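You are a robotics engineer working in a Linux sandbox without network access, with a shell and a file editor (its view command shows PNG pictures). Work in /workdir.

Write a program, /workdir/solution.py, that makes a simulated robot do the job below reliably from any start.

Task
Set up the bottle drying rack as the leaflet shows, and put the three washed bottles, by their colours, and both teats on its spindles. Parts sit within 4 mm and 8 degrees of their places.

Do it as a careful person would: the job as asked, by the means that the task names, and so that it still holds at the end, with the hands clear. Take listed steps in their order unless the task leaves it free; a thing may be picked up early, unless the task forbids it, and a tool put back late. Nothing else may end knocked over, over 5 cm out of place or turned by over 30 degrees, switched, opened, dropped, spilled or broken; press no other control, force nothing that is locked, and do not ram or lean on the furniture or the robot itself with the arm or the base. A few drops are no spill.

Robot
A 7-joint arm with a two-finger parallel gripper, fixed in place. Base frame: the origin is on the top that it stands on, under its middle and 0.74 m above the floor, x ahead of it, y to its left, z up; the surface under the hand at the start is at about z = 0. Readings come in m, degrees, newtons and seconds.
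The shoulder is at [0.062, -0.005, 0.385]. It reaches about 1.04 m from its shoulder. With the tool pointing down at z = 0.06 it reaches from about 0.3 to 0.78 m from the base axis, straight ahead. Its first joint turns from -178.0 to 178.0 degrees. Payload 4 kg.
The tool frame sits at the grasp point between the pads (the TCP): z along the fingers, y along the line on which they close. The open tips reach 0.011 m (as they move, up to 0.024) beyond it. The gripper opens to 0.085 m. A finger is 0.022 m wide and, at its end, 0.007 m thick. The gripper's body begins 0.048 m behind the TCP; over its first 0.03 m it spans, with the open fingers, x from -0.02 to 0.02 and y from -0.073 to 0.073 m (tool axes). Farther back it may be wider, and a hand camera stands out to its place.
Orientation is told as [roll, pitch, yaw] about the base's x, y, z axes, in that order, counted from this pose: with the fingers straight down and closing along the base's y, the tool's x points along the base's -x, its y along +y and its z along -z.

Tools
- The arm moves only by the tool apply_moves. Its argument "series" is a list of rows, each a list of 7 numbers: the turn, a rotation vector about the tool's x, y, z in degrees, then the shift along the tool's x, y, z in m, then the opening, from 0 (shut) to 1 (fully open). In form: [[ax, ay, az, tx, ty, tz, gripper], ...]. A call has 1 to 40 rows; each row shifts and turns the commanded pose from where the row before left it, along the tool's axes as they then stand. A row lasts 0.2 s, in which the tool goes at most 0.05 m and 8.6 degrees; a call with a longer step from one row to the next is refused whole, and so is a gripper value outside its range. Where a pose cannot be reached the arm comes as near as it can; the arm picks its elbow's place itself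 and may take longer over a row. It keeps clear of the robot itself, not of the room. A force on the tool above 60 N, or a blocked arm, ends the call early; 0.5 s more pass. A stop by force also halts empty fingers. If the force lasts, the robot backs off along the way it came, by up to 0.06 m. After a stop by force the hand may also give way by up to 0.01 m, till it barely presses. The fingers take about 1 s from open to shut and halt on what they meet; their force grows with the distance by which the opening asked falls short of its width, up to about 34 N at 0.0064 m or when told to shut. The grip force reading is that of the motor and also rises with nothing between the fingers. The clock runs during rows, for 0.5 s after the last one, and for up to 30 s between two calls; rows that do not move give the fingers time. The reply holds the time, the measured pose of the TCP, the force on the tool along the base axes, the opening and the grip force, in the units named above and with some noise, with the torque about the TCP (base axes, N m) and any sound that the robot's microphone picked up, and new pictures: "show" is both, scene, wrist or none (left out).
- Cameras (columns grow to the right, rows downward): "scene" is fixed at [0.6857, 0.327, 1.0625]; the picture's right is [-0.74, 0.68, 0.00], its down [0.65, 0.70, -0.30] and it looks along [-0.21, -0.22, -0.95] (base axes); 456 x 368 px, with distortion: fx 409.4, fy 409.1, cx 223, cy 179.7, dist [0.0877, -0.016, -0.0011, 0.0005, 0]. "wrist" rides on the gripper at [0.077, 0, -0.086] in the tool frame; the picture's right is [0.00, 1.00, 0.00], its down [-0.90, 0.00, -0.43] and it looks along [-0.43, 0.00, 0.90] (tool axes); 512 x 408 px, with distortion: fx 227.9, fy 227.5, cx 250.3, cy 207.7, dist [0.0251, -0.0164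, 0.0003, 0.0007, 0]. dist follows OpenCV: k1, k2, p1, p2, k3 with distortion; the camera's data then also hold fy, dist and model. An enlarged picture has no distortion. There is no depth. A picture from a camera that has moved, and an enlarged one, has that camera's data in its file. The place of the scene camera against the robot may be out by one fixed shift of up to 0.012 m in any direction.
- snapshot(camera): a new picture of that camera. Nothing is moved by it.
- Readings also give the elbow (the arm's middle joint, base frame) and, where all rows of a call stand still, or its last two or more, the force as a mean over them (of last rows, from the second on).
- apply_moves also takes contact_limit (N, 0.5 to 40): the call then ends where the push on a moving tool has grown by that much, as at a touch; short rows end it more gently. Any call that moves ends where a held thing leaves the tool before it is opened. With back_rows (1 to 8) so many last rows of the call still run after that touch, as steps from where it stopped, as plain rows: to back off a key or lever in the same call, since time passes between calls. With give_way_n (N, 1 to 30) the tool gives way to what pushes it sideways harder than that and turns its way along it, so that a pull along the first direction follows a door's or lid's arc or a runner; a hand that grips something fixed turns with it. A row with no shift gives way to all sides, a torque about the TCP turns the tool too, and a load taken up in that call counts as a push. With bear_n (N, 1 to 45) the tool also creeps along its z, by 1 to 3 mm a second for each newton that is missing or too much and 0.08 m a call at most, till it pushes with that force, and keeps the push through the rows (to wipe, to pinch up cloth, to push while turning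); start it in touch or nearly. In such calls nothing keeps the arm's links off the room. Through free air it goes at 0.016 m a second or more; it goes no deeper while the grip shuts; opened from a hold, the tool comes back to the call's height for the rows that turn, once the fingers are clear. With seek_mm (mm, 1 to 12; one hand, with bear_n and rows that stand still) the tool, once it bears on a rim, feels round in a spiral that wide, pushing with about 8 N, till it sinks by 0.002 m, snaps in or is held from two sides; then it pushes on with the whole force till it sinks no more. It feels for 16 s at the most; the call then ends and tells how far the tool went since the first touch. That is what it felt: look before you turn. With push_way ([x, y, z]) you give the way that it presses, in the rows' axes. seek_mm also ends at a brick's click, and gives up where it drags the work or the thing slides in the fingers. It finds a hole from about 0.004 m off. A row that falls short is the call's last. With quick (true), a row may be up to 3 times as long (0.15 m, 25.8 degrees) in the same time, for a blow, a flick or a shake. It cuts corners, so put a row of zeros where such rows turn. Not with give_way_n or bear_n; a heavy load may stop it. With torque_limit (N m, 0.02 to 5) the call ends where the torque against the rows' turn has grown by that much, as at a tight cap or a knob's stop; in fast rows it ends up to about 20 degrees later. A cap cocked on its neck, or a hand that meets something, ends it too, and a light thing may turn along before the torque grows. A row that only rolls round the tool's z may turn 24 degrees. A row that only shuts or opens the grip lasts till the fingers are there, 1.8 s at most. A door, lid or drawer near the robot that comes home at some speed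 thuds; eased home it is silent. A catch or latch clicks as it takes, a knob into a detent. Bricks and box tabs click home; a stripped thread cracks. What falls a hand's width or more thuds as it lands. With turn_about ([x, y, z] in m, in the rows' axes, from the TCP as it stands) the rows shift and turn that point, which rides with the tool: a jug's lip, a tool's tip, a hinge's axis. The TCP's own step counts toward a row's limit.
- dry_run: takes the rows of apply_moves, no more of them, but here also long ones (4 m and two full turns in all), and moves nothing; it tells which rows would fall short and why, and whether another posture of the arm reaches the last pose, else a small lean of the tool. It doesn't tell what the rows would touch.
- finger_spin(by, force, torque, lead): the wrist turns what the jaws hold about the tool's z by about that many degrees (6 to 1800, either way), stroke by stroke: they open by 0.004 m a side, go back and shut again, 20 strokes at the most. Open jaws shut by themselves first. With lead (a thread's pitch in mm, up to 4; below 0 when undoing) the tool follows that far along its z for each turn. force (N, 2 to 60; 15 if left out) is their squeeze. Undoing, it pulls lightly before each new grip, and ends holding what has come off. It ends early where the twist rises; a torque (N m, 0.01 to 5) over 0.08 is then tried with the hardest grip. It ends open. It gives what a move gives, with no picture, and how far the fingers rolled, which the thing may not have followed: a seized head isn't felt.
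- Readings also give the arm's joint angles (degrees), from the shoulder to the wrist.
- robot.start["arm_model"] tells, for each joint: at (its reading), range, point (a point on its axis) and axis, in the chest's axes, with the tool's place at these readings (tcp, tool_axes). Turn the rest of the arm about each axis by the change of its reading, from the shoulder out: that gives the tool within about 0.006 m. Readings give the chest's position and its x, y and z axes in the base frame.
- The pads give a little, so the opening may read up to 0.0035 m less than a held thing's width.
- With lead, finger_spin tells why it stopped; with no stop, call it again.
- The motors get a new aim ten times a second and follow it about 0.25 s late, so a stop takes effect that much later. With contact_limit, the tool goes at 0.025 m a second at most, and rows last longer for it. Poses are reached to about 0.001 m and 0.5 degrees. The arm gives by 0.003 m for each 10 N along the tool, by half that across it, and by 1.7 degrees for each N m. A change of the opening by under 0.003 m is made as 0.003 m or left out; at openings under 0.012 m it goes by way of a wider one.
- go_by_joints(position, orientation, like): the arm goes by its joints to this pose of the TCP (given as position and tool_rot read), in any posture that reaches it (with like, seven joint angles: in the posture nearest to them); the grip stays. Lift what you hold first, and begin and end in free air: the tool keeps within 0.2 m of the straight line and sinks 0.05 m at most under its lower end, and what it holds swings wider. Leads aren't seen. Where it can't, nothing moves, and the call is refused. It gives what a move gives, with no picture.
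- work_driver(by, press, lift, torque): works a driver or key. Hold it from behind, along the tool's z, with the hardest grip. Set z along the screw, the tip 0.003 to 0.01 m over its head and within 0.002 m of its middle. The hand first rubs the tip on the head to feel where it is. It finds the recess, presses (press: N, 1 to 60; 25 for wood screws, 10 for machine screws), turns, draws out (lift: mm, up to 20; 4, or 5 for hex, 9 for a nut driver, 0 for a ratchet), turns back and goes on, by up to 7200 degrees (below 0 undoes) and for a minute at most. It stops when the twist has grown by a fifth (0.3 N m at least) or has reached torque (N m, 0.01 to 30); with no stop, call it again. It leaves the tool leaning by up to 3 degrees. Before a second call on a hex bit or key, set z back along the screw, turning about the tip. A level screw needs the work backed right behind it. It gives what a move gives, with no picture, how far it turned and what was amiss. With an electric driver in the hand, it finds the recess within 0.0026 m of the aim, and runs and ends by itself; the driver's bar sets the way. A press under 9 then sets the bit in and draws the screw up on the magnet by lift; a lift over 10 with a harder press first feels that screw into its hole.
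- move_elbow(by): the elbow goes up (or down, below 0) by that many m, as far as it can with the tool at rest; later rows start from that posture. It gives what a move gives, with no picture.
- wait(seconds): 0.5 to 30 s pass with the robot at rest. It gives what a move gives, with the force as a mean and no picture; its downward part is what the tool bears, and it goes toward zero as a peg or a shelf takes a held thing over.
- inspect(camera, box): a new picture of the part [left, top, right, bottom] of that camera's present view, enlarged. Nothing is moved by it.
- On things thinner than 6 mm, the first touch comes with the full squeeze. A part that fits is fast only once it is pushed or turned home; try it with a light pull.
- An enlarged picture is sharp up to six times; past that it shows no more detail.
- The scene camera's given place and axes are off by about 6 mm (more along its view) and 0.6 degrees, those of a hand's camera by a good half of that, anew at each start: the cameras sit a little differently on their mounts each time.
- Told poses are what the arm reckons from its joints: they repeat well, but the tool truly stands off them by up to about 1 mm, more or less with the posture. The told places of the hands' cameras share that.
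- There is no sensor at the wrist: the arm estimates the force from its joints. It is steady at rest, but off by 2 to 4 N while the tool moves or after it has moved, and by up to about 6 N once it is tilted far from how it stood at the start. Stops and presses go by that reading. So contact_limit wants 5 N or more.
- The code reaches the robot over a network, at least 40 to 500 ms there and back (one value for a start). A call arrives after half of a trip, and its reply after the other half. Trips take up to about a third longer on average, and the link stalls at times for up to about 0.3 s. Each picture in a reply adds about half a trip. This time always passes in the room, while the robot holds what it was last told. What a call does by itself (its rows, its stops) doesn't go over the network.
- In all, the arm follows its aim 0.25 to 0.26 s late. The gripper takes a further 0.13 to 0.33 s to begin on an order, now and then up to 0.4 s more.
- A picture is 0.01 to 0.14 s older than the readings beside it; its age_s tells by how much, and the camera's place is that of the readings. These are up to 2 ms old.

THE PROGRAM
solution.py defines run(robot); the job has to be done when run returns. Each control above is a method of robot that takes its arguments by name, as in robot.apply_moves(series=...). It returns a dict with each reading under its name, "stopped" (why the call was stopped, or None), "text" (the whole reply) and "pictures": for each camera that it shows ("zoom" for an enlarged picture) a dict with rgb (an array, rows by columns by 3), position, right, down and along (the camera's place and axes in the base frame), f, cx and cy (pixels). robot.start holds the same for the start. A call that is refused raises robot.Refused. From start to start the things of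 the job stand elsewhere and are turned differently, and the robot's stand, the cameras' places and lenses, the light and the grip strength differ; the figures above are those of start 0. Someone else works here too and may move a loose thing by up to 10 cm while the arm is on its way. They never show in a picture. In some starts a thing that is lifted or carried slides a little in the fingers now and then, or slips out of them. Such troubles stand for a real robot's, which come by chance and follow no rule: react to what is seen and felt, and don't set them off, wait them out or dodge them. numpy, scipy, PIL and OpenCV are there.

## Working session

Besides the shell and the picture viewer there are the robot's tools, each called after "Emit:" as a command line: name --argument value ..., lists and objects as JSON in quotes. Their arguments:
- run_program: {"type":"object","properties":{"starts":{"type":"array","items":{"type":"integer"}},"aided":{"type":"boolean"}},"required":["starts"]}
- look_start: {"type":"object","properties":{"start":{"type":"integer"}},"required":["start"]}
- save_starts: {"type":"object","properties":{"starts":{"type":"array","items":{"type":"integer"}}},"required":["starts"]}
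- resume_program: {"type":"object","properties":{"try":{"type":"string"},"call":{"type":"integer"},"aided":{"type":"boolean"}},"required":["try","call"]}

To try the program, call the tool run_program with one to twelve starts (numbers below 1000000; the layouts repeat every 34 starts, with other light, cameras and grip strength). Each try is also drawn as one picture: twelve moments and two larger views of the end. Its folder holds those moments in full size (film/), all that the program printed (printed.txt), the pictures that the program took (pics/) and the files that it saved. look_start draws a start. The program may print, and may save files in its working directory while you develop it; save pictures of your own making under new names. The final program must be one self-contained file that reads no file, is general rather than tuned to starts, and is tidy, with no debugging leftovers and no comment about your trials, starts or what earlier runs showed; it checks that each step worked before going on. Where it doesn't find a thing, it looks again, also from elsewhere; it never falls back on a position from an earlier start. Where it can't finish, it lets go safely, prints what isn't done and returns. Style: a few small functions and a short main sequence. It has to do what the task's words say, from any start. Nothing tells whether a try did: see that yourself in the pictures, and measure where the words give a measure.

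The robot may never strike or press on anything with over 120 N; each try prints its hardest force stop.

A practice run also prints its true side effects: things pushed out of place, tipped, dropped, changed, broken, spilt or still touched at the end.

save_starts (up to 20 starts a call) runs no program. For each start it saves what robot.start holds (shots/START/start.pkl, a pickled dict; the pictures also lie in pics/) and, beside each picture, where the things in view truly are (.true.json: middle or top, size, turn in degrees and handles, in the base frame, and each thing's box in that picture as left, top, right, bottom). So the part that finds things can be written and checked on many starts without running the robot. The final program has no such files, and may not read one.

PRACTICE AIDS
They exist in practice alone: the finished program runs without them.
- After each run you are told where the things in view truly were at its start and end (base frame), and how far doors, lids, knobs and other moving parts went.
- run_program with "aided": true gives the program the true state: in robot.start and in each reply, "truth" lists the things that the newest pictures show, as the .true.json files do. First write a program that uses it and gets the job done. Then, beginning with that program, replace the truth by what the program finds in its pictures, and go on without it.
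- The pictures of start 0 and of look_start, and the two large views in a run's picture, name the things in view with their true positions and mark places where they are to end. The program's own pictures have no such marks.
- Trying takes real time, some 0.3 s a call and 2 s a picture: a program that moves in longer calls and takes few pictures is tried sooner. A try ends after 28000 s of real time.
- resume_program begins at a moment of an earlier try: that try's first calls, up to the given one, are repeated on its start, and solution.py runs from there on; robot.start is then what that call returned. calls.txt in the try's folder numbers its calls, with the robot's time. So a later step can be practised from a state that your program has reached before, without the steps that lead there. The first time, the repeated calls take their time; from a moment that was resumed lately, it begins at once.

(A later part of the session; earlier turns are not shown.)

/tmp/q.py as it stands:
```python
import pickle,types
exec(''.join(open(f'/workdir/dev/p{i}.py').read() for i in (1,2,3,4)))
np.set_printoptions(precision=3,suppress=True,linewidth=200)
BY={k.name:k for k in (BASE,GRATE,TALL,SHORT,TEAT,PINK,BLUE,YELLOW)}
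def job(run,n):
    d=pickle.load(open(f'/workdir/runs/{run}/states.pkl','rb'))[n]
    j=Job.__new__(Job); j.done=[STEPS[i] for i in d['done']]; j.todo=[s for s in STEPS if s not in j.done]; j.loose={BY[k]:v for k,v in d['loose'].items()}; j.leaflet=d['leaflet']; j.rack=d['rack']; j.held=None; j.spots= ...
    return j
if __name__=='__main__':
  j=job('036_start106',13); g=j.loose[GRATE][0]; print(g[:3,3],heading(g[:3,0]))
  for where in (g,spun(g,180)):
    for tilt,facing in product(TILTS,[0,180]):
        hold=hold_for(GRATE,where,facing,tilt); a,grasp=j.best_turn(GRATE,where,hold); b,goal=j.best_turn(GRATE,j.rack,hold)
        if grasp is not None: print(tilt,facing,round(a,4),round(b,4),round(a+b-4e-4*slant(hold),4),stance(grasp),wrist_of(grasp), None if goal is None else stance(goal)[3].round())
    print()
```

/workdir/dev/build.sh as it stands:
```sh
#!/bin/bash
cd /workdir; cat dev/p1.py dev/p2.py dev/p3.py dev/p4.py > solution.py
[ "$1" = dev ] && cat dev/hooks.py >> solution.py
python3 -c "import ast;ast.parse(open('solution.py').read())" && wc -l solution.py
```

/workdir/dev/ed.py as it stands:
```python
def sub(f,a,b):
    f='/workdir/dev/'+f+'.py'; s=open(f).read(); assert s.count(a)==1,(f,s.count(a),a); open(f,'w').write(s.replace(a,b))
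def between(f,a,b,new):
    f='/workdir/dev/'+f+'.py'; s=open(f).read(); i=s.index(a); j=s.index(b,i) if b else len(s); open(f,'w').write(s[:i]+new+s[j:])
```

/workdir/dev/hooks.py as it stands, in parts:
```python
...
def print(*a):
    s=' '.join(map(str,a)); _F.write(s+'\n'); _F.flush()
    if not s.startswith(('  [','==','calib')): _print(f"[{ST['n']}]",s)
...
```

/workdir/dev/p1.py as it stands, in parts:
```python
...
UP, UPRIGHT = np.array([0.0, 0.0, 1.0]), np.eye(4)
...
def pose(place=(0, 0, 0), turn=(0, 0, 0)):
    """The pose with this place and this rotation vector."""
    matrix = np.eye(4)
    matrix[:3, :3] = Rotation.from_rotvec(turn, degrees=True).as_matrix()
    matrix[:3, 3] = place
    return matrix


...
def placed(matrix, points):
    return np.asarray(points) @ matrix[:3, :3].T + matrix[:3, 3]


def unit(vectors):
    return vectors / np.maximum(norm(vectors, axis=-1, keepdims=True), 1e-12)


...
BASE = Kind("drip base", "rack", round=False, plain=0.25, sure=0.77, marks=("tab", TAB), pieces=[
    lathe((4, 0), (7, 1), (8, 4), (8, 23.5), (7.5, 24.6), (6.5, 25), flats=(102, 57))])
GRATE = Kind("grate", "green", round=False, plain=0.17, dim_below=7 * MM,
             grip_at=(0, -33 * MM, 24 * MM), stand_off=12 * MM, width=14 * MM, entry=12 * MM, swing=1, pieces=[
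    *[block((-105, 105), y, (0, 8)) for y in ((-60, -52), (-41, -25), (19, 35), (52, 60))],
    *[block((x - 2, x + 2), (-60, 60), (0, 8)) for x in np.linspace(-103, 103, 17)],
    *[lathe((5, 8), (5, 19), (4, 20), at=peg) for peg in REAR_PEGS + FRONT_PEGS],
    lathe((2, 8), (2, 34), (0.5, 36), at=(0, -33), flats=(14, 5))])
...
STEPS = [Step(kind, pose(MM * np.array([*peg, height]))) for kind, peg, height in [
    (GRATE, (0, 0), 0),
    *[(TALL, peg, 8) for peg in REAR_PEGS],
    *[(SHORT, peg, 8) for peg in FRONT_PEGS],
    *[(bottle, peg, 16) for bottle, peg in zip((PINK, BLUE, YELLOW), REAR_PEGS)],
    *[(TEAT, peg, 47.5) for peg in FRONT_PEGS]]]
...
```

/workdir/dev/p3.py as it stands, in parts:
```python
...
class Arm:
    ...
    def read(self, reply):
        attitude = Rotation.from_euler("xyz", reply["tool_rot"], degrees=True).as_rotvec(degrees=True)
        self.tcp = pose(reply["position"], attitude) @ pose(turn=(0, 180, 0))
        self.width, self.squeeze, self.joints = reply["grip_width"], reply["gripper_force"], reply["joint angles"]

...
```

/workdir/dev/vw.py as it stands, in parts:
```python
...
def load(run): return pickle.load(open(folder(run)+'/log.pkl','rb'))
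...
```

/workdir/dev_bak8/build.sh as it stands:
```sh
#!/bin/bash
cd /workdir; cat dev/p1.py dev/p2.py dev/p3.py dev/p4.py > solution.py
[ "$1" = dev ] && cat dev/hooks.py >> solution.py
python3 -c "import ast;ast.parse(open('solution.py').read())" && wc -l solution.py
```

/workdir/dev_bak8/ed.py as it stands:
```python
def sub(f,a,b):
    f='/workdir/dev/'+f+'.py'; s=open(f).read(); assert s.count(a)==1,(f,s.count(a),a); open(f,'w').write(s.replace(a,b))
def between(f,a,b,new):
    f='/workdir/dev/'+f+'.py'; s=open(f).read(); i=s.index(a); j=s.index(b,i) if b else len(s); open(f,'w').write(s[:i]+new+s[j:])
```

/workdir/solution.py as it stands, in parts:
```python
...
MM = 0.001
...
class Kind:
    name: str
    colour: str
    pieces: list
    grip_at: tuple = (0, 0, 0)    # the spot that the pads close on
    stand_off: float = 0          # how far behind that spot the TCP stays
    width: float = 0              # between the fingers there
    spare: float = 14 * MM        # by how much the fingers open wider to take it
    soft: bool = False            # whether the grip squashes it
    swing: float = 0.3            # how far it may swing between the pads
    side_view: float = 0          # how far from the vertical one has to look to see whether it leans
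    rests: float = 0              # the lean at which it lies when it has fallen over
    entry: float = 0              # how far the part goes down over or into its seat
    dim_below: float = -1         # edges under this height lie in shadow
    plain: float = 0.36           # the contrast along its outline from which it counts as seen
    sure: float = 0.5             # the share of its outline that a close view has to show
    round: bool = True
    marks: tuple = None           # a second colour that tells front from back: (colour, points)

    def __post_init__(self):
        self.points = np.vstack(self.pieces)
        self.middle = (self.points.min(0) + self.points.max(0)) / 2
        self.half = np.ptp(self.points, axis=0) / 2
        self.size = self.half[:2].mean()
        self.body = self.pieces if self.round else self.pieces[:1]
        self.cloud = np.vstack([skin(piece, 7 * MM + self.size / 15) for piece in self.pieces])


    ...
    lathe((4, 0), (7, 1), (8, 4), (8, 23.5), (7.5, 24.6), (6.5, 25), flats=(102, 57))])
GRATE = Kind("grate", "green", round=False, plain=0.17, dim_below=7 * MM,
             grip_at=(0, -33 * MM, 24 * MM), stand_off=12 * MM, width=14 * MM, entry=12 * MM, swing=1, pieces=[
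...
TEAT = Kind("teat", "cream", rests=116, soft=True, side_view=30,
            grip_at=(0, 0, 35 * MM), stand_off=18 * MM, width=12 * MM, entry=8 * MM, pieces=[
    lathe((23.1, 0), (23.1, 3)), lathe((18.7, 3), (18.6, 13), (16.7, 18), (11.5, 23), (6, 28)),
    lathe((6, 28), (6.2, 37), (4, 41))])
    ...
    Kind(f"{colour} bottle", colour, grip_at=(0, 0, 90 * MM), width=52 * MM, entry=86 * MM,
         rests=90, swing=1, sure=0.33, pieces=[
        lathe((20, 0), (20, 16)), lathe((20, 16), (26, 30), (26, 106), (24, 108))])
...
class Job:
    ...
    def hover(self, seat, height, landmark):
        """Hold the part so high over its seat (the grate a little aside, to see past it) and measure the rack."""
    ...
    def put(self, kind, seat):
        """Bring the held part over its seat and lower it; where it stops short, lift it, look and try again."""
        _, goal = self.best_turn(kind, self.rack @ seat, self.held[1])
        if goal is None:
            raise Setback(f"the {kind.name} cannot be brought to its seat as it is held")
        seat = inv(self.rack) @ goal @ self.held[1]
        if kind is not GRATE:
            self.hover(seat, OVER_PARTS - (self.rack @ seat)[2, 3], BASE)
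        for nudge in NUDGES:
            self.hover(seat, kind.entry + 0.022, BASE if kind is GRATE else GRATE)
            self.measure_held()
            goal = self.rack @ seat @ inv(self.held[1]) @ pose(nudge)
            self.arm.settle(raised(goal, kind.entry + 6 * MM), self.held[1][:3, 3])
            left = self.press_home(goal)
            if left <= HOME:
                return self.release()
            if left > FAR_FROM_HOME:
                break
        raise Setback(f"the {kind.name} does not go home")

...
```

View /workdir/v/s.png

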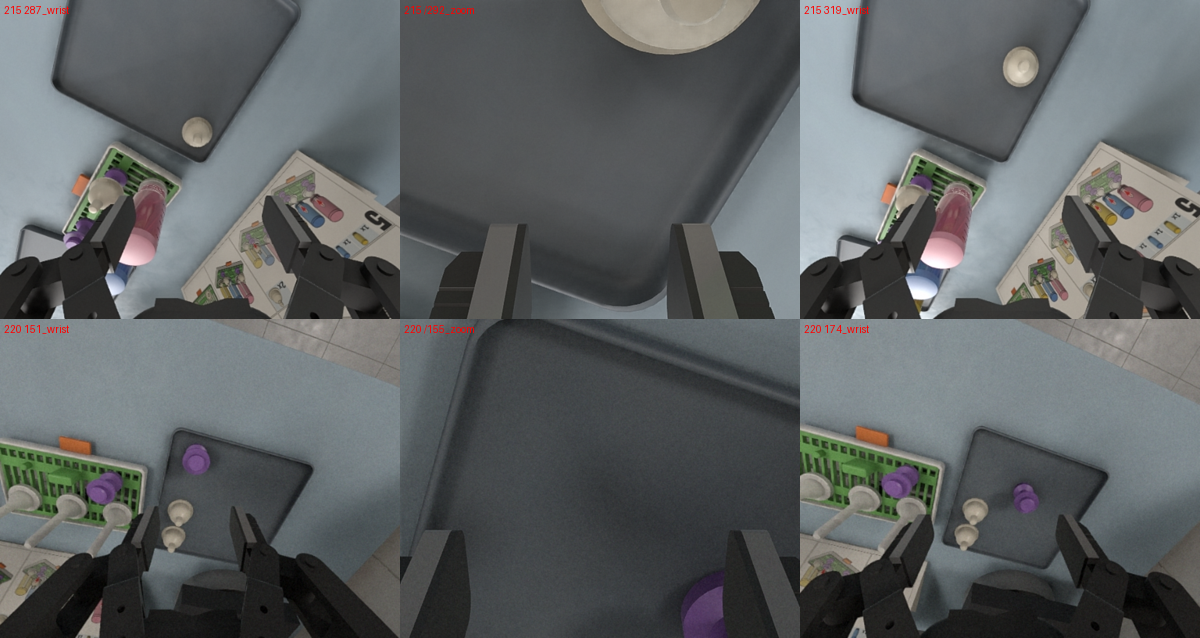

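Emit:
run_program --starts '[224,225,226,227,228,229,230,231,232,233]' --aided false

```text
start 224: the program ran to its end; ended at 532 s after 316 calls; force stops 0; side effects: none; picture: runs/044_start224/film.png
truly, at the start (base frame, m): white drip base middle [0.49, -0.075, 0.013], turned 131.0 degrees; green rack grate middle [0.722, -0.284, 0.022], turned -135.0 degrees; tall white spindle middle [0.426, 0.12, 0.051], turned 135.0 degrees; tall white spindle middle [0.357, 0.093, 0.051], turned 52.0 degrees; tall white spindle middle [0.318, 0.013, 0.051], turned 135.0 degrees; short purple spindle middle [0.701, -0.141, 0.028], turned 135.0 degrees; short purple spindle middle [0.663, -0.179, 0.028], turned 135.0 degrees; washed pink bottle middle [0.272, 0.254, 0.054], turned -54.0 degrees; washed blue bottle middle [0.252, 0.078, 0.058], turned 135.0 degrees; washed yellow bottle middle [0.36, 0.186, 0.058], turned 135.0 degrees; washed silicone teat middle [0.623, -0.218, 0.025], turned 135.0 degrees; washed silicone teat middle [0.581, -0.261, 0.025], turned 135.0 degrees; washed bottle tray middle [0.338, 0.1, 0.007], turned 135.0 degrees
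truly, at the end (base frame, m): white drip base middle [0.486, -0.078, 0.013], turned 131.0 degrees; green rack grate middle [0.478, -0.086, 0.031], turned 131.0 degrees; tall white spindle middle [0.458, -0.104, 0.068], turned 147.0 degrees; tall white spindle middle [0.409, -0.049, 0.068], turned 64.0 degrees; tall white spindle middle [0.506, -0.16, 0.068], turned 118.0 degrees; short purple spindle middle [0.462, -0.018, 0.045], turned -139.0 degrees; short purple spindle middle [0.544, -0.111, 0.045], turned -131.0 degrees; washed pink bottle middle [0.505, -0.16, 0.083], turned -133.0 degrees; washed blue bottle middle [0.458, -0.105, 0.083], turned -138.0 degrees; washed yellow bottle middle [0.41, -0.05, 0.083], turned -154.0 degrees; washed silicone teat middle [0.545, -0.112, 0.081], turned -154.0 degrees; washed silicone teat middle [0.461, -0.019, 0.081], turned 176.0 degrees; bottle rack leaflet middle [0.325, -0.313, 0.133], turned 144.0 degrees; washed bottle tray middle [0.338, 0.1, 0.007], turned 135.0 degrees; grate tray middle [0.691, -0.253, 0.007], turned 135.0 degrees
Setback: the fingers did not close on the tall spindle
The rack is set up, with the bottles and teats on it.

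start 225: the program ran to its end; ended at 560 s after 298 calls; force stops 0; side effects: none; picture: runs/044_start225/film.png
truly, at the start (base frame, m): white drip base middle [0.509, 0.0, 0.013], turned 135.0 degrees; green rack grate middle [0.722, -0.213, 0.022], turned -135.0 degrees; tall white spindle middle [0.426, 0.191, 0.051], turned 135.0 degrees; tall white spindle middle [0.372, 0.137, 0.051], turned 135.0 degrees; tall white spindle middle [0.318, 0.084, 0.051], turned 135.0 degrees; short purple spindle middle [0.701, -0.07, 0.028], turned 135.0 degrees; short purple spindle middle [0.663, -0.108, 0.028], turned 135.0 degrees; washed pink bottle middle [0.2, 0.257, 0.054], turned -35.0 degrees; washed blue bottle middle [0.252, 0.149, 0.058], turned 135.0 degrees; washed yellow bottle middle [0.32, 0.359, 0.054], turned -135.0 degrees; washed silicone teat middle [0.623, -0.148, 0.025], turned 135.0 degrees; washed silicone teat middle [0.581, -0.19, 0.025], turned 135.0 degrees; bottle rack leaflet middle [0.355, -0.211, 0.133], turned 139.0 degrees; grate tray middle [0.691, -0.181, 0.007], turned 135.0 degrees; washed bottle tray middle [0.338, 0.171, 0.007], turned 135.0 degrees
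truly, at the end (base frame, m): white drip base middle [0.509, 0.003, 0.013], turned 136.0 degrees; green rack grate middle [0.502, -0.002, 0.031], turned 136.0 degrees; tall white spindle middle [0.483, -0.021, 0.068], turned 148.0 degrees; tall white spindle middle [0.43, 0.03, 0.068], turned 151.0 degrees; tall white spindle middle [0.537, -0.073, 0.068], turned 166.0 degrees; short purple spindle middle [0.481, 0.065, 0.045], turned -137.0 degrees; short purple spindle middle [0.569, -0.022, 0.045], turned -118.0 degrees; washed pink bottle middle [0.537, -0.072, 0.083], turned -79.0 degrees; washed blue bottle middle [0.484, -0.019, 0.083], turned -164.0 degrees; washed yellow bottle middle [0.431, 0.032, 0.083], turned -89.0 degrees; washed silicone teat middle [0.569, -0.022, 0.081], turned -172.0 degrees; washed silicone teat middle [0.479, 0.065, 0.081], turned 165.0 degrees; bottle rack leaflet middle [0.355, -0.211, 0.133], turned 139.0 degrees; washed bottle tray middle [0.338, 0.171, 0.007], turned 135.0 degrees; grate tray middle [0.691, -0.181, 0.007], turned 135.0 degrees
The rack is set up, with the bottles and teats on it.

start 226: the program ran to its end; ended at 588 s after 322 calls; force stops 0; side effects: none; picture: runs/044_start226/film.png
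truly, at the start (base frame, m): white drip base middle [0.393, -0.25, 0.013], turned 6.0 degrees; green rack grate middle [0.089, -0.26, 0.022], turned 90.0 degrees; tall white spindle middle [0.584, -0.336, 0.051], turned 0.0 degrees; tall white spindle middle [0.653, -0.266, 0.051], turned -25.0 degrees; tall white spindle middle [0.637, -0.19, 0.051], turned -133.0 degrees; short purple spindle middle [0.205, -0.346, 0.028], turned 0.0 degrees; short purple spindle middle [0.205, -0.292, 0.028], turned 0.0 degrees; washed pink bottle middle [0.796, -0.277, 0.054], turned -170.0 degrees; washed blue bottle middle [0.796, -0.174, 0.054], turned -173.0 degrees; washed yellow bottle middle [0.677, -0.336, 0.058], turned 0.0 degrees; washed silicone teat middle [0.205, -0.236, 0.025], turned 0.0 degrees; washed silicone teat middle [0.205, -0.176, 0.025], turned 0.0 degrees; grate tray middle [0.133, -0.26, 0.007], turned 0.0 degrees
truly, at the end (base frame, m): white drip base middle [0.393, -0.25, 0.013], turned 6.0 degrees; green rack grate middle [0.391, -0.241, 0.031], turned 6.0 degrees; tall white spindle middle [0.388, -0.215, 0.068], turned 38.0 degrees; tall white spindle middle [0.462, -0.206, 0.068], turned -123.0 degrees; tall white spindle middle [0.314, -0.223, 0.068], turned -157.0 degrees; short purple spindle middle [0.456, -0.267, 0.045], turned 21.0 degrees; short purple spindle middle [0.333, -0.281, 0.045], turned -57.0 degrees; washed pink bottle middle [0.314, -0.223, 0.083], turned -177.0 degrees; washed blue bottle middle [0.389, -0.216, 0.083], turned 176.0 degrees; washed yellow bottle middle [0.461, -0.207, 0.083], turned 7.0 degrees; washed silicone teat middle [0.456, -0.267, 0.081], turned -24.0 degrees; washed silicone teat middle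 [0.332, -0.28, 0.081], turned 22.0 degrees; bottle rack leaflet middle [0.376, 0.073, 0.133], turned 3.0 degrees; washed bottle tray middle [0.632, -0.26, 0.007], turned 0.0 degrees; grate tray middle [0.133, -0.26, 0.007], turned 0.0 degrees
The rack is set up, with the bottles and teats on it.

start 227: the program ran to its end; ended at 610 s after 334 calls; force stops 0; side effects: none; picture: runs/044_start227/film.png
truly, at the start (base frame, m): white drip base middle [0.44, -0.233, 0.013], turned 10.0 degrees; green rack grate middle [0.139, -0.26, 0.022], turned 90.0 degrees; tall white spindle middle [0.634, -0.336, 0.051], turned 0.0 degrees; tall white spindle middle [0.702, -0.262, 0.051], turned -130.0 degrees; tall white spindle middle [0.642, -0.171, 0.051], turned 31.0 degrees; short purple spindle middle [0.255, -0.346, 0.028], turned 0.0 degrees; short purple spindle middle [0.255, -0.292, 0.028], turned 0.0 degrees; washed pink bottle middle [0.84, -0.186, 0.054], turned -56.0 degrees; washed blue bottle middle [0.727, -0.184, 0.058], turned 0.0 degrees; washed yellow bottle middle [0.727, -0.336, 0.058], turned 0.0 degrees; washed silicone teat middle [0.255, -0.236, 0.025], turned 0.0 degrees; washed silicone teat middle [0.255, -0.176, 0.025], turned 0.0 degrees; bottle rack leaflet middle [0.403, 0.058, 0.133], turned -7.0 degrees; washed bottle tray middle [0.682, -0.26, 0.007], turned 0.0 degrees
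truly, at the end (base frame, m): white drip base middle [0.442, -0.23, 0.013], turned 11.0 degrees; green rack grate middle [0.44, -0.219, 0.031], turned 11.0 degrees; tall white spindle middle [0.363, -0.207, 0.068], turned 41.0 degrees; tall white spindle middle [0.435, -0.192, 0.068], turned 2.0 degrees; tall white spindle middle [0.508, -0.178, 0.068], turned 102.0 degrees; short purple spindle middle [0.508, -0.239, 0.045], turned 10.0 degrees; washed pink bottle middle [0.363, -0.205, 0.083], turned 0.0 degrees; washed blue bottle middle [0.436, -0.191, 0.083], turned -4.0 degrees; washed yellow bottle middle [0.509, -0.176, 0.083], turned 12.0 degrees; washed silicone teat middle [0.386, -0.262, 0.081], turned -2.0 degrees; washed silicone teat middle [0.508, -0.239, 0.081], turned 11.0 degrees; bottle rack leaflet middle [0.403, 0.058, 0.133], turned -7.0 degrees; washed bottle tray middle [0.683, -0.26, 0.007], turned 0.0 degrees; grate tray middle [0.183, -0.26, 0.007], turned 0.0 degrees
Setback: the rack is not where it was
The rack is set up, with the bottles and teats on it.

start 228: the simulator could not run this start; take another

start 229: the program ran to its end; ended at 745 s after 403 calls; force stops 0; side effects: none; picture: runs/044_start229/film.png
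truly, at the start (base frame, m): white drip base middle [0.44, -0.26, 0.013], turned 0.0 degrees; green rack grate middle [0.139, -0.26, 0.022], turned 90.0 degrees; tall white spindle middle [0.634, -0.336, 0.051], turned 0.0 degrees; tall white spindle middle [0.634, -0.26, 0.051], turned 0.0 degrees; tall white spindle middle [0.71, -0.17, 0.051], turned -8.0 degrees; short purple spindle middle [0.255, -0.346, 0.028], turned 0.0 degrees; short purple spindle middle [0.255, -0.292, 0.028], turned 0.0 degrees; washed pink bottle middle [0.727, -0.26, 0.058], turned 0.0 degrees; washed blue bottle middle [0.824, -0.184, 0.054], turned 99.0 degrees; washed yellow bottle middle [0.823, -0.359, 0.054], turned -167.0 degrees; washed silicone teat middle [0.255, -0.236, 0.025], turned 0.0 degrees; washed silicone teat middle [0.255, -0.176, 0.025], turned 0.0 degrees; bottle rack leaflet middle [0.473, 0.081, 0.133], turned 1.0 degrees
truly, at the end (base frame, m): white drip base middle [0.44, -0.259, 0.013], turned 0.0 degrees; green rack grate middle [0.44, -0.249, 0.031], turned 0.0 degrees; tall white spindle middle [0.365, -0.222, 0.068], turned -16.0 degrees; tall white spindle middle [0.44, -0.222, 0.068], turned 64.0 degrees; tall white spindle middle [0.514, -0.222, 0.068], turned -83.0 degrees; short purple spindle middle [0.502, -0.282, 0.045], turned -12.0 degrees; washed pink bottle middle [0.365, -0.22, 0.083], turned -30.0 degrees; washed blue bottle middle [0.44, -0.22, 0.083], turned 79.0 degrees; washed yellow bottle middle [0.513, -0.22, 0.083], turned -166.0 degrees; washed silicone teat middle [0.378, -0.281, 0.081], turned -14.0 degrees; washed silicone teat middle [0.502, -0.281, 0.081], turned -23.0 degrees; washed bottle tray middle [0.683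, -0.26, 0.007], turned 0.0 degrees; bottle rack leaflet middle [0.473, 0.081, 0.133], turned 1.0 degrees; grate tray middle [0.183, -0.26, 0.007], turned 0.0 degrees
Setback: the teat does not go home
The rack is set up, with the bottles and teats on it.

start 230: the program ran to its end; ended at 660 s after 312 calls; force stops 0; side effects: none; picture: runs/044_start230/film.png
truly, at the start (base frame, m): white drip base middle [0.442, -0.332, 0.013], turned 3.0 degrees; green rack grate middle [0.139, -0.36, 0.022], turned 90.0 degrees; tall white spindle middle [0.634, -0.436, 0.051], turned 0.0 degrees; tall white spindle middle [0.695, -0.357, 0.051], turned 73.0 degrees; tall white spindle middle [0.634, -0.284, 0.051], turned 0.0 degrees; short purple spindle middle [0.255, -0.446, 0.028], turned 0.0 degrees; short purple spindle middle [0.255, -0.392, 0.028], turned 0.0 degrees; washed pink bottle middle [0.812, -0.371, 0.054], turned 32.0 degrees; washed blue bottle middle [0.713, -0.277, 0.058], turned -160.0 degrees; washed yellow bottle middle [0.727, -0.436, 0.058], turned 0.0 degrees; washed silicone teat middle [0.255, -0.336, 0.025], turned 0.0 degrees; washed silicone teat middle [0.255, -0.276, 0.025], turned 0.0 degrees; bottle rack leaflet middle [0.456, -0.08, 0.133], turned -10.0 degrees; grate tray middle [0.183, -0.36, 0.007], turned 0.0 degrees; washed bottle tray middle [0.682, -0.36, 0.007], turned 0.0 degrees
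truly, at the end (base frame, m): white drip base middle [0.442, -0.332, 0.013], turned 3.0 degrees; green rack grate middle [0.443, -0.321, 0.031], turned 3.0 degrees; tall white spindle middle [0.368, -0.297, 0.068], turned 33.0 degrees; tall white spindle middle [0.516, -0.291, 0.068], turned -164.0 degrees; tall white spindle middle [0.442, -0.294, 0.068], turned 107.0 degrees; short purple spindle middle [0.507, -0.351, 0.045], turned 19.0 degrees; short purple spindle middle [0.382, -0.357, 0.045], turned -63.0 degrees; washed pink bottle middle [0.369, -0.297, 0.083], turned 170.0 degrees; washed blue bottle middle [0.442, -0.294, 0.083], turned -171.0 degrees; washed yellow bottle middle [0.518, -0.29, 0.083], turned 17.0 degrees; washed silicone teat middle [0.508, -0.351, 0.081], turned -24.0 degrees; washed silicone teat middle [0.383, -0.356, 0.081], turned -131.0 degrees; bottle rack leaflet middle [0.456, -0.08, 0.133], turned -10.0 degrees; washed bottle tray middle [0.682, -0.36, 0.007], turned 0.0 degrees; grate tray middle [0.183, -0.36, 0.007], turned 0.0 degrees
The rack is set up, with the bottles and teats on it.

start 231: the program ran to its end; ended at 440 s after 283 calls; force stops 0; side effects: none; picture: runs/044_start231/film.png
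truly, at the start (base frame, m): white drip base middle [0.332, -0.337, 0.013], turned 1.0 degrees; green rack grate middle [0.039, -0.36, 0.022], turned 90.0 degrees; tall white spindle middle [0.534, -0.436, 0.051], turned 0.0 degrees; tall white spindle middle [0.534, -0.36, 0.051], turned 0.0 degrees; tall white spindle middle [0.534, -0.284, 0.051], turned 0.0 degrees; short purple spindle middle [0.155, -0.446, 0.028], turned 0.0 degrees; short purple spindle middle [0.155, -0.392, 0.028], turned 0.0 degrees; washed pink bottle middle [0.737, -0.296, 0.054], turned -117.0 degrees; washed blue bottle middle [0.626, -0.295, 0.058], turned -178.0 degrees; washed yellow bottle middle [0.627, -0.436, 0.058], turned 0.0 degrees; washed silicone teat middle [0.155, -0.336, 0.025], turned 0.0 degrees; washed silicone teat middle [0.155, -0.276, 0.025], turned 0.0 degrees; grate tray middle [0.083, -0.36, 0.007], turned 0.0 degrees
truly, at the end (base frame, m): white drip base middle [0.332, -0.337, 0.013], turned 1.0 degrees; green rack grate middle [0.331, -0.328, 0.031], turned 1.0 degrees; tall white spindle middle [0.256, -0.303, 0.068], turned 16.0 degrees; tall white spindle middle [0.33, -0.301, 0.068], turned 46.0 degrees; tall white spindle middle [0.404, -0.3, 0.068], turned 44.0 degrees; short purple spindle middle [0.393, -0.359, 0.045], turned 31.0 degrees; short purple spindle middle [0.27, -0.362, 0.045], turned -58.0 degrees; washed pink bottle middle [0.256, -0.302, 0.083], turned 96.0 degrees; washed blue bottle middle [0.331, -0.302, 0.083], turned 169.0 degrees; washed yellow bottle middle [0.405, -0.3, 0.083], turned 2.0 degrees; washed silicone teat middle [0.269, -0.362, 0.081], turned 29.0 degrees; washed silicone teat middle [0.393, -0.359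, 0.081], turned 79.0 degrees; bottle rack leaflet middle [0.419, -0.081, 0.133], turned -6.0 degrees; grate tray middle [0.083, -0.36, 0.007], turned 0.0 degrees; washed bottle tray middle [0.582, -0.36, 0.007], turned 0.0 degrees
The rack is set up, with the bottles and teats on it.

start 232: the simulator could not run this start; take another

start 233: the program ran to its end; ended at 522 s after 312 calls; force stops 0; side effects: none; picture: runs/044_start233/film.png
truly, at the start (base frame, m): white drip base middle [0.403, -0.273, 0.013], turned -3.0 degrees; green rack grate middle [0.089, -0.31, 0.022], turned 90.0 degrees; tall white spindle middle [0.584, -0.386, 0.051], turned 0.0 degrees; tall white spindle middle [0.609, -0.294, 0.051], turned -82.0 degrees; tall white spindle middle [0.632, -0.222, 0.051], turned 1.0 degrees; short purple spindle middle [0.205, -0.396, 0.028], turned 0.0 degrees; short purple spindle middle [0.205, -0.342, 0.028], turned 0.0 degrees; washed pink bottle middle [0.677, -0.31, 0.058], turned 0.0 degrees; washed blue bottle middle [0.77, -0.231, 0.054], turned 19.0 degrees; washed yellow bottle middle [0.754, -0.414, 0.054], turned -21.0 degrees; washed silicone teat middle [0.205, -0.286, 0.025], turned 0.0 degrees; washed silicone teat middle [0.205, -0.226, 0.025], turned 0.0 degrees; grate tray middle [0.133, -0.31, 0.007], turned 0.0 degrees; washed bottle tray middle [0.632, -0.31, 0.007], turned 0.0 degrees
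truly, at the end (base frame, m): white drip base middle [0.405, -0.273, 0.013], turned -3.0 degrees; green rack grate middle [0.407, -0.263, 0.031], turned -3.0 degrees; tall white spindle middle [0.334, -0.233, 0.068], turned -4.0 degrees; tall white spindle middle [0.408, -0.236, 0.068], turned 49.0 degrees; tall white spindle middle [0.482, -0.24, 0.068], turned -75.0 degrees; short purple spindle middle [0.467, -0.3, 0.045], turned 12.0 degrees; short purple spindle middle [0.343, -0.293, 0.045], turned -65.0 degrees; washed pink bottle middle [0.336, -0.233, 0.083], turned -48.0 degrees; washed blue bottle middle [0.41, -0.237, 0.083], turned 3.0 degrees; washed yellow bottle middle [0.484, -0.241, 0.083], turned -25.0 degrees; washed silicone teat middle [0.343, -0.292, 0.081], turned 0.0 degrees; washed silicone teat middle [0.467, -0.299, 0.081], turned -28.0 degrees; bottle rack leaflet middle [0.345, -0.023, 0.133], turned 2.0 degrees; washed bottle tray middle [0.632, -0.31, 0.007], turned 0.0 degrees; grate tray middle [0.133, -0.31, 0.007], turned 0.0 degrees
The rack is set up, with the bottles and teats on it.
```

```bash
cd /workdir; python3 - <<'E'
s=open('/tmp/chk.py').read(); i=s.index('D={'); j=s.index('for s,')
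new='''D={224:((486,-78,131),(478,-86),(505,-160),(458,-105),(410,-50),(545,-112),(461,-19)),
225:((509,3,136),(502,-2),(537,-72),(484,-19),(431,32),(569,-22),(479,65)),
226:((393,-250,6),(391,-241),(314,-223),(389,-216),(461,-207),(456,-267),(332,-280)),
227:((442,-230,11),(440,-219),(363,-205),(436,-191),(509,-176),(386,-262),(508,-239)),
229:((440,-259,0),(440,-249),(365,-220),(440,-220),(513,-220),(378,-281),(502,-281)),
230:((442,-332,3),(443,-321),(369,-297),(442,-294),(518,-290),(508,-351),(383,-356)),
231:((332,-337,1),(331,-328),(256,-302),(331,-302),(405,-300),(269,-362),(393,-359)),
233:((405,-273,-3),(407,-263),(336,-233),(410,-237),(484,-241),(343,-292),(467,-299))}
'''
exec(s[:i]+new+s[j:])
E
cat > /tmp/mg.py <<'E'
exec(open('/tmp/q.py').read().split("if __name__")[0])
import glob
np.set_printoptions(precision=1)
rows=[]
for f in sorted(glob.glob('/workdir/runs/03[2-9]_start*/log.pkl')+glob.glob('/workdir/runs/04[02]_start*/log.pkl')):
    LOG=pickle.load(open(f,'rb'))
    if not LOG or not LOG[-1]['truth']: continue
    get=lambda T,n:next((t for t in T if n in t['name']),None)
    for kind,seat in STEPS[6:9]:
        c=kind.colour
        held=[i for i,L in enumerate(LOG) if L['who']=='measure_held' and L['kind']==kind.name]
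        if not held: continue
        i=held[-1]; G=LOG[i-1]; B=[L for L in LOG[:i] if L['kind']=='drip base'][-1]
        end=next((L['truth'] for L in LOG[::-1] if all(get(L['truth'],n) for n in(c,'drip base','rack grate'))),None)
        if end is None or G['kind']!='grate': continue
        b,g,p=(get(end,n) for n in('drip base','rack grate',c))
        if abs(p['centre'][2]-0.083)>0.002: continue
        Tb=pose(b['centre'],b['yaw']*UP)@pose((0,.01,0)); Tg=pose(g['centre'],g['yaw']*UP)
        e=lambda T:(np.array(p['centre'])-placed(T,seat[:3,3]))[:2]*1e3
        d=(placed(B['W'],seat[:3,3])-placed(G['W'],seat[:3,3]))[:2]*1e3
        rows.append(np.r_[e(Tb),e(Tg),d,p['tilt']])
R=np.array(rows); print(len(R),'sample truth',p['centre'],b['yaw'],'max tilt',R[:,6].max())
for a in (0,.25,.5,.75,1):
    fb,fg=norm(R[:,:2]+a*R[:,4:6],axis=1),norm(R[:,2:4]+a*R[:,4:6],axis=1)
    print(a,'from base mean %.2f p95 %.1f max %.1f >4: %d | from grate mean %.2f p95 %.1f max %.1f'%(fb.mean(),np.percentile(fb,95),fb.max(),(fb>4).sum(),fg.mean(),np.percentile(fg,95),fg.max()))
E
python3 /tmp/mg.py
```

```text
224 grate 1.5 from grate [1.3 1.3 2.3 1.7 1.9] worst from base 3.6
225 grate 2.2 from grate [1.  2.5 2.2 0.8 1.3] worst from base 4.7
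226 grate 1.3 from grate [1.3 2.  1.  0.8 0.4] worst from base 2.8
227 grate 1.2 from grate [1.8 1.9 2.8 1.3 1. ] worst from base 3.8
229 grate 0.0 from grate [2.2 2.  2.2 1.  1. ] worst from base 2.2
230 grate 1.8 from grate [1.6 0.4 2.5 1.2 1.4] worst from base 4.2
231 grate 1.3 from grate [0.6 1.1 0.6 0.6 1.1] worst from base 2.0
233 grate 1.5 from grate [1.7 1.9 2.  0.8 0.3] worst from base 3.3
141 sample truth [0.521, -0.328, 0.083] -3.0 max tilt 0.0
0 from base mean 2.93 p95 4.2 max 4.4 >4: 11 | from grate mean 1.93 p95 2.8 max 3.4
0.25 from base mean 2.60 p95 3.8 max 4.0 >4: 2 | from grate mean 1.67 p95 2.5 max 3.2
0.5 from base mean 2.29 p95 3.4 max 3.7 >4: 0 | from grate mean 1.46 p95 2.4 max 3.4
0.75 from base mean 2.01 p95 3.0 max 3.5 >4: 0 | from grate mean 1.32 p95 2.4 max 3.5
1 from base mean 1.77 p95 2.9 max 3.2 >4: 0 | from grate mean 1.28 p95 2.6 max 3.6
```

```bash
cd /workdir; cat > /tmp/mg2.py <<'E'
exec(open('/tmp/q.py').read().split("if __name__")[0])
import glob,collections
np.set_printoptions(precision=2)
S=collections.defaultdict(list)
get=lambda T,n:next((t for t in T if n in t['name']),None)
def err(L,k,name):
    c=placed(L['W'],k.middle+((0,-.01,0) if k is BASE else 0)); T=[t for t in L['truth'] if name in t['name']]
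    return min(((c-t['centre'])*1e3 for t in T),key=norm) if T else None
for f in sorted(glob.glob('/workdir/runs/03[2-9]_start*/log.pkl')+glob.glob('/workdir/runs/04[02]_start*/log.pkl')):
    LOG=pickle.load(open(f,'rb'))
    if not LOG or not LOG[-1]['truth']: continue
    for kind,seat in [STEPS[0],*STEPS[6:9]]:
        name='rack grate' if kind is GRATE else kind.colour; tag='grate' if kind is GRATE else 'bottle'
        held=[i for i,L in enumerate(LOG) if L['who']=='measure_held' and L['kind']==kind.name]
        if not held: continue
        i=held[-1]; H=LOG[i]; G=LOG[i-1]; B=[L for L in LOG[:i] if L['kind']=='drip base'][-1]
        x=unit(H['tcp'][:3,0]*(1,1,0)); A=np.c_[x,np.cross(UP,x),UP]
        end=next((L['truth'] for L in LOG[i+1:] if all(get(L['truth'],n) for n in(name,'drip base','rack grate'))),None)
        if end is None: continue
        b,g,p=(get(end,n) for n in('drip base','rack grate',name))
        if abs(p['centre'][2]-(0.031 if kind is GRATE else 0.083))>0.002: continue
        Tb=pose(b['centre'],b['yaw']*UP)@pose((0,.01,0)); Tg=pose(g['centre'],g['yaw']*UP)
        put=lambda k,v:v is not None and S[tag,k].append((v@A)[:2])
        put('end from base',(p['centre']-placed(Tb,seat[:3,3]))*1e3); put('held err',err(H,kind,name)); put('base err',err(B,BASE,'drip base'))
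        if kind is not GRATE: put('end from grate',(p['centre']-placed(Tg,seat[:3,3]))*1e3); put('grate err',err(G,GRATE,'rack grate'))
for k,v in sorted(S.items()): print(k,len(v),'mean',np.mean(v,0),'sd',np.std(v,0))
E
python3 /tmp/mg2.py
```

```text
('bottle', 'base err') 141 mean [ 0.24 -0.16] sd [1.01 0.93]
('bottle', 'end from base') 141 mean [ 0.48 -0.58] sd [2.   2.22]
('bottle', 'end from grate') 141 mean [ 0.26 -0.31] sd [1.39 1.42]
('bottle', 'grate err') 141 mean [ 0.35 -0.29] sd [1.1  1.07]
('bottle', 'held err') 141 mean [-0.06 -0.3 ] sd [0.92 0.74]
('grate', 'base err') 52 mean [-0.17 -0.16] sd [0.77 0.89]
('grate', 'end from base') 52 mean [-0.24  0.16] sd [0.73 0.71]
('grate', 'held err') 52 mean [-0.14 -0.23] sd [0.72 0.77]
```

```bash
cd /workdir; cp solution.py sol_v044.py; python3 - <<'E'
import sys; sys.path.insert(0,'dev')
from ed import *
sub('p1','''    dim_below: float = -1 ''','''    snug: bool = True             # whether it fits a peg so closely that it is aimed by the grate, not the base
    dim_below: float = -1 ''')
sub('p1','round=False, plain=0.17, dim_below=7 * MM,','round=False, snug=False, plain=0.17, dim_below=7 * MM,')
sub('p1','rests=90, swing=1, sure=0.33,','rests=90, swing=1, snug=False, sure=0.33,')
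sub('p4','self.hover(seat, kind.entry + 0.022, BASE if kind is GRATE else GRATE)','self.hover(seat, kind.entry + 0.022, GRATE if kind.snug else BASE)')
E
bash dev/build.sh dev; cat > /tmp/fin.py <<'E'
# true end offsets (mm) from the base and from the grate, for aided runs: python3 /tmp/fin.py RUN
exec(open('/tmp/q.py').read().split("if __name__")[0])
import glob,sys
np.set_printoptions(precision=1)
get=lambda T,n:[t for t in T if n in t['name']]
for f in sorted(glob.glob(f'/workdir/runs/{sys.argv[1]}_start*/log.pkl')):
    LOG=pickle.load(open(f,'rb')); T=next(L['truth'] for L in LOG[::-1] if all(get(L['truth'],n) for n in('drip base','rack grate','pink','blue','yellow')) and len(get(L['truth'],'teat'))==2)
    b,g=get(T,'drip base')[0],get(T,'rack grate')[0]
    F=pose(b['centre'],b['yaw']*UP)@pose((0,.01,0)),pose(g['centre'],g['yaw']*UP)
    e=lambda W,steps:np.array([min(norm((t['centre']-placed(W,s[:3,3]))[:2]) for t in get(T,'teat' if k is TEAT else 'rack grate' if k is GRATE else k.colour))*1e3 for k,s in steps])
    seen=max(norm(placed(L['W']-L['guess'],BY[L['kind']].middle))*1e3 for L in LOG if L['who']=='measure_seated' and 'bottle' in L['kind'])
    print(f.split('/')[-2],'base',e(F[0],[STEPS[0],*STEPS[6:]]),'grate',e(F[1],STEPS[6:]),'tilt',max(t['tilt'] for t in T if 'leaflet' not in t['name']),'seen %.1f'%seen)
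E
python3 /tmp/fin.py 040
```

```text
1267 solution.py
040_start104 base [0.2 2.7 2.8 2.2 1.  1.3] grate [2.5 2.6 2.1 0.8 1.3] tilt 0 seen 2.6
040_start106 base [1.  2.2 2.8 2.8 1.4 1.4] grate [1.4 2.2 2.2 1.  1. ] tilt 0 seen 3.1
040_start109 base [1.3 2.8 3.1 3.9 1.9 1.9] grate [1.7 1.9 2.7 0.6 0.9] tilt 0 seen 3.0
040_start115 base [1.9 4.2 1.8 3.3 3.1 3.4] grate [2.3 0.1 2.3 1.3 1.5] tilt 0 seen 3.6
040_start119 base [1.2 2.  3.6 3.3 1.7 2.5] grate [1.  2.4 2.2 0.7 1.5] tilt 0 seen 3.0
040_start132 base [1.1 3.2 2.3 1.9 1.4 1.2] grate [2.4 1.4 1.3 1.9 1.3] tilt 0 seen 3.9
040_start133 base [1.4 2.2 1.7 2.3 1.1 1.5] grate [2.3 0.7 1.3 0.6 0.7] tilt 0 seen 2.7
```

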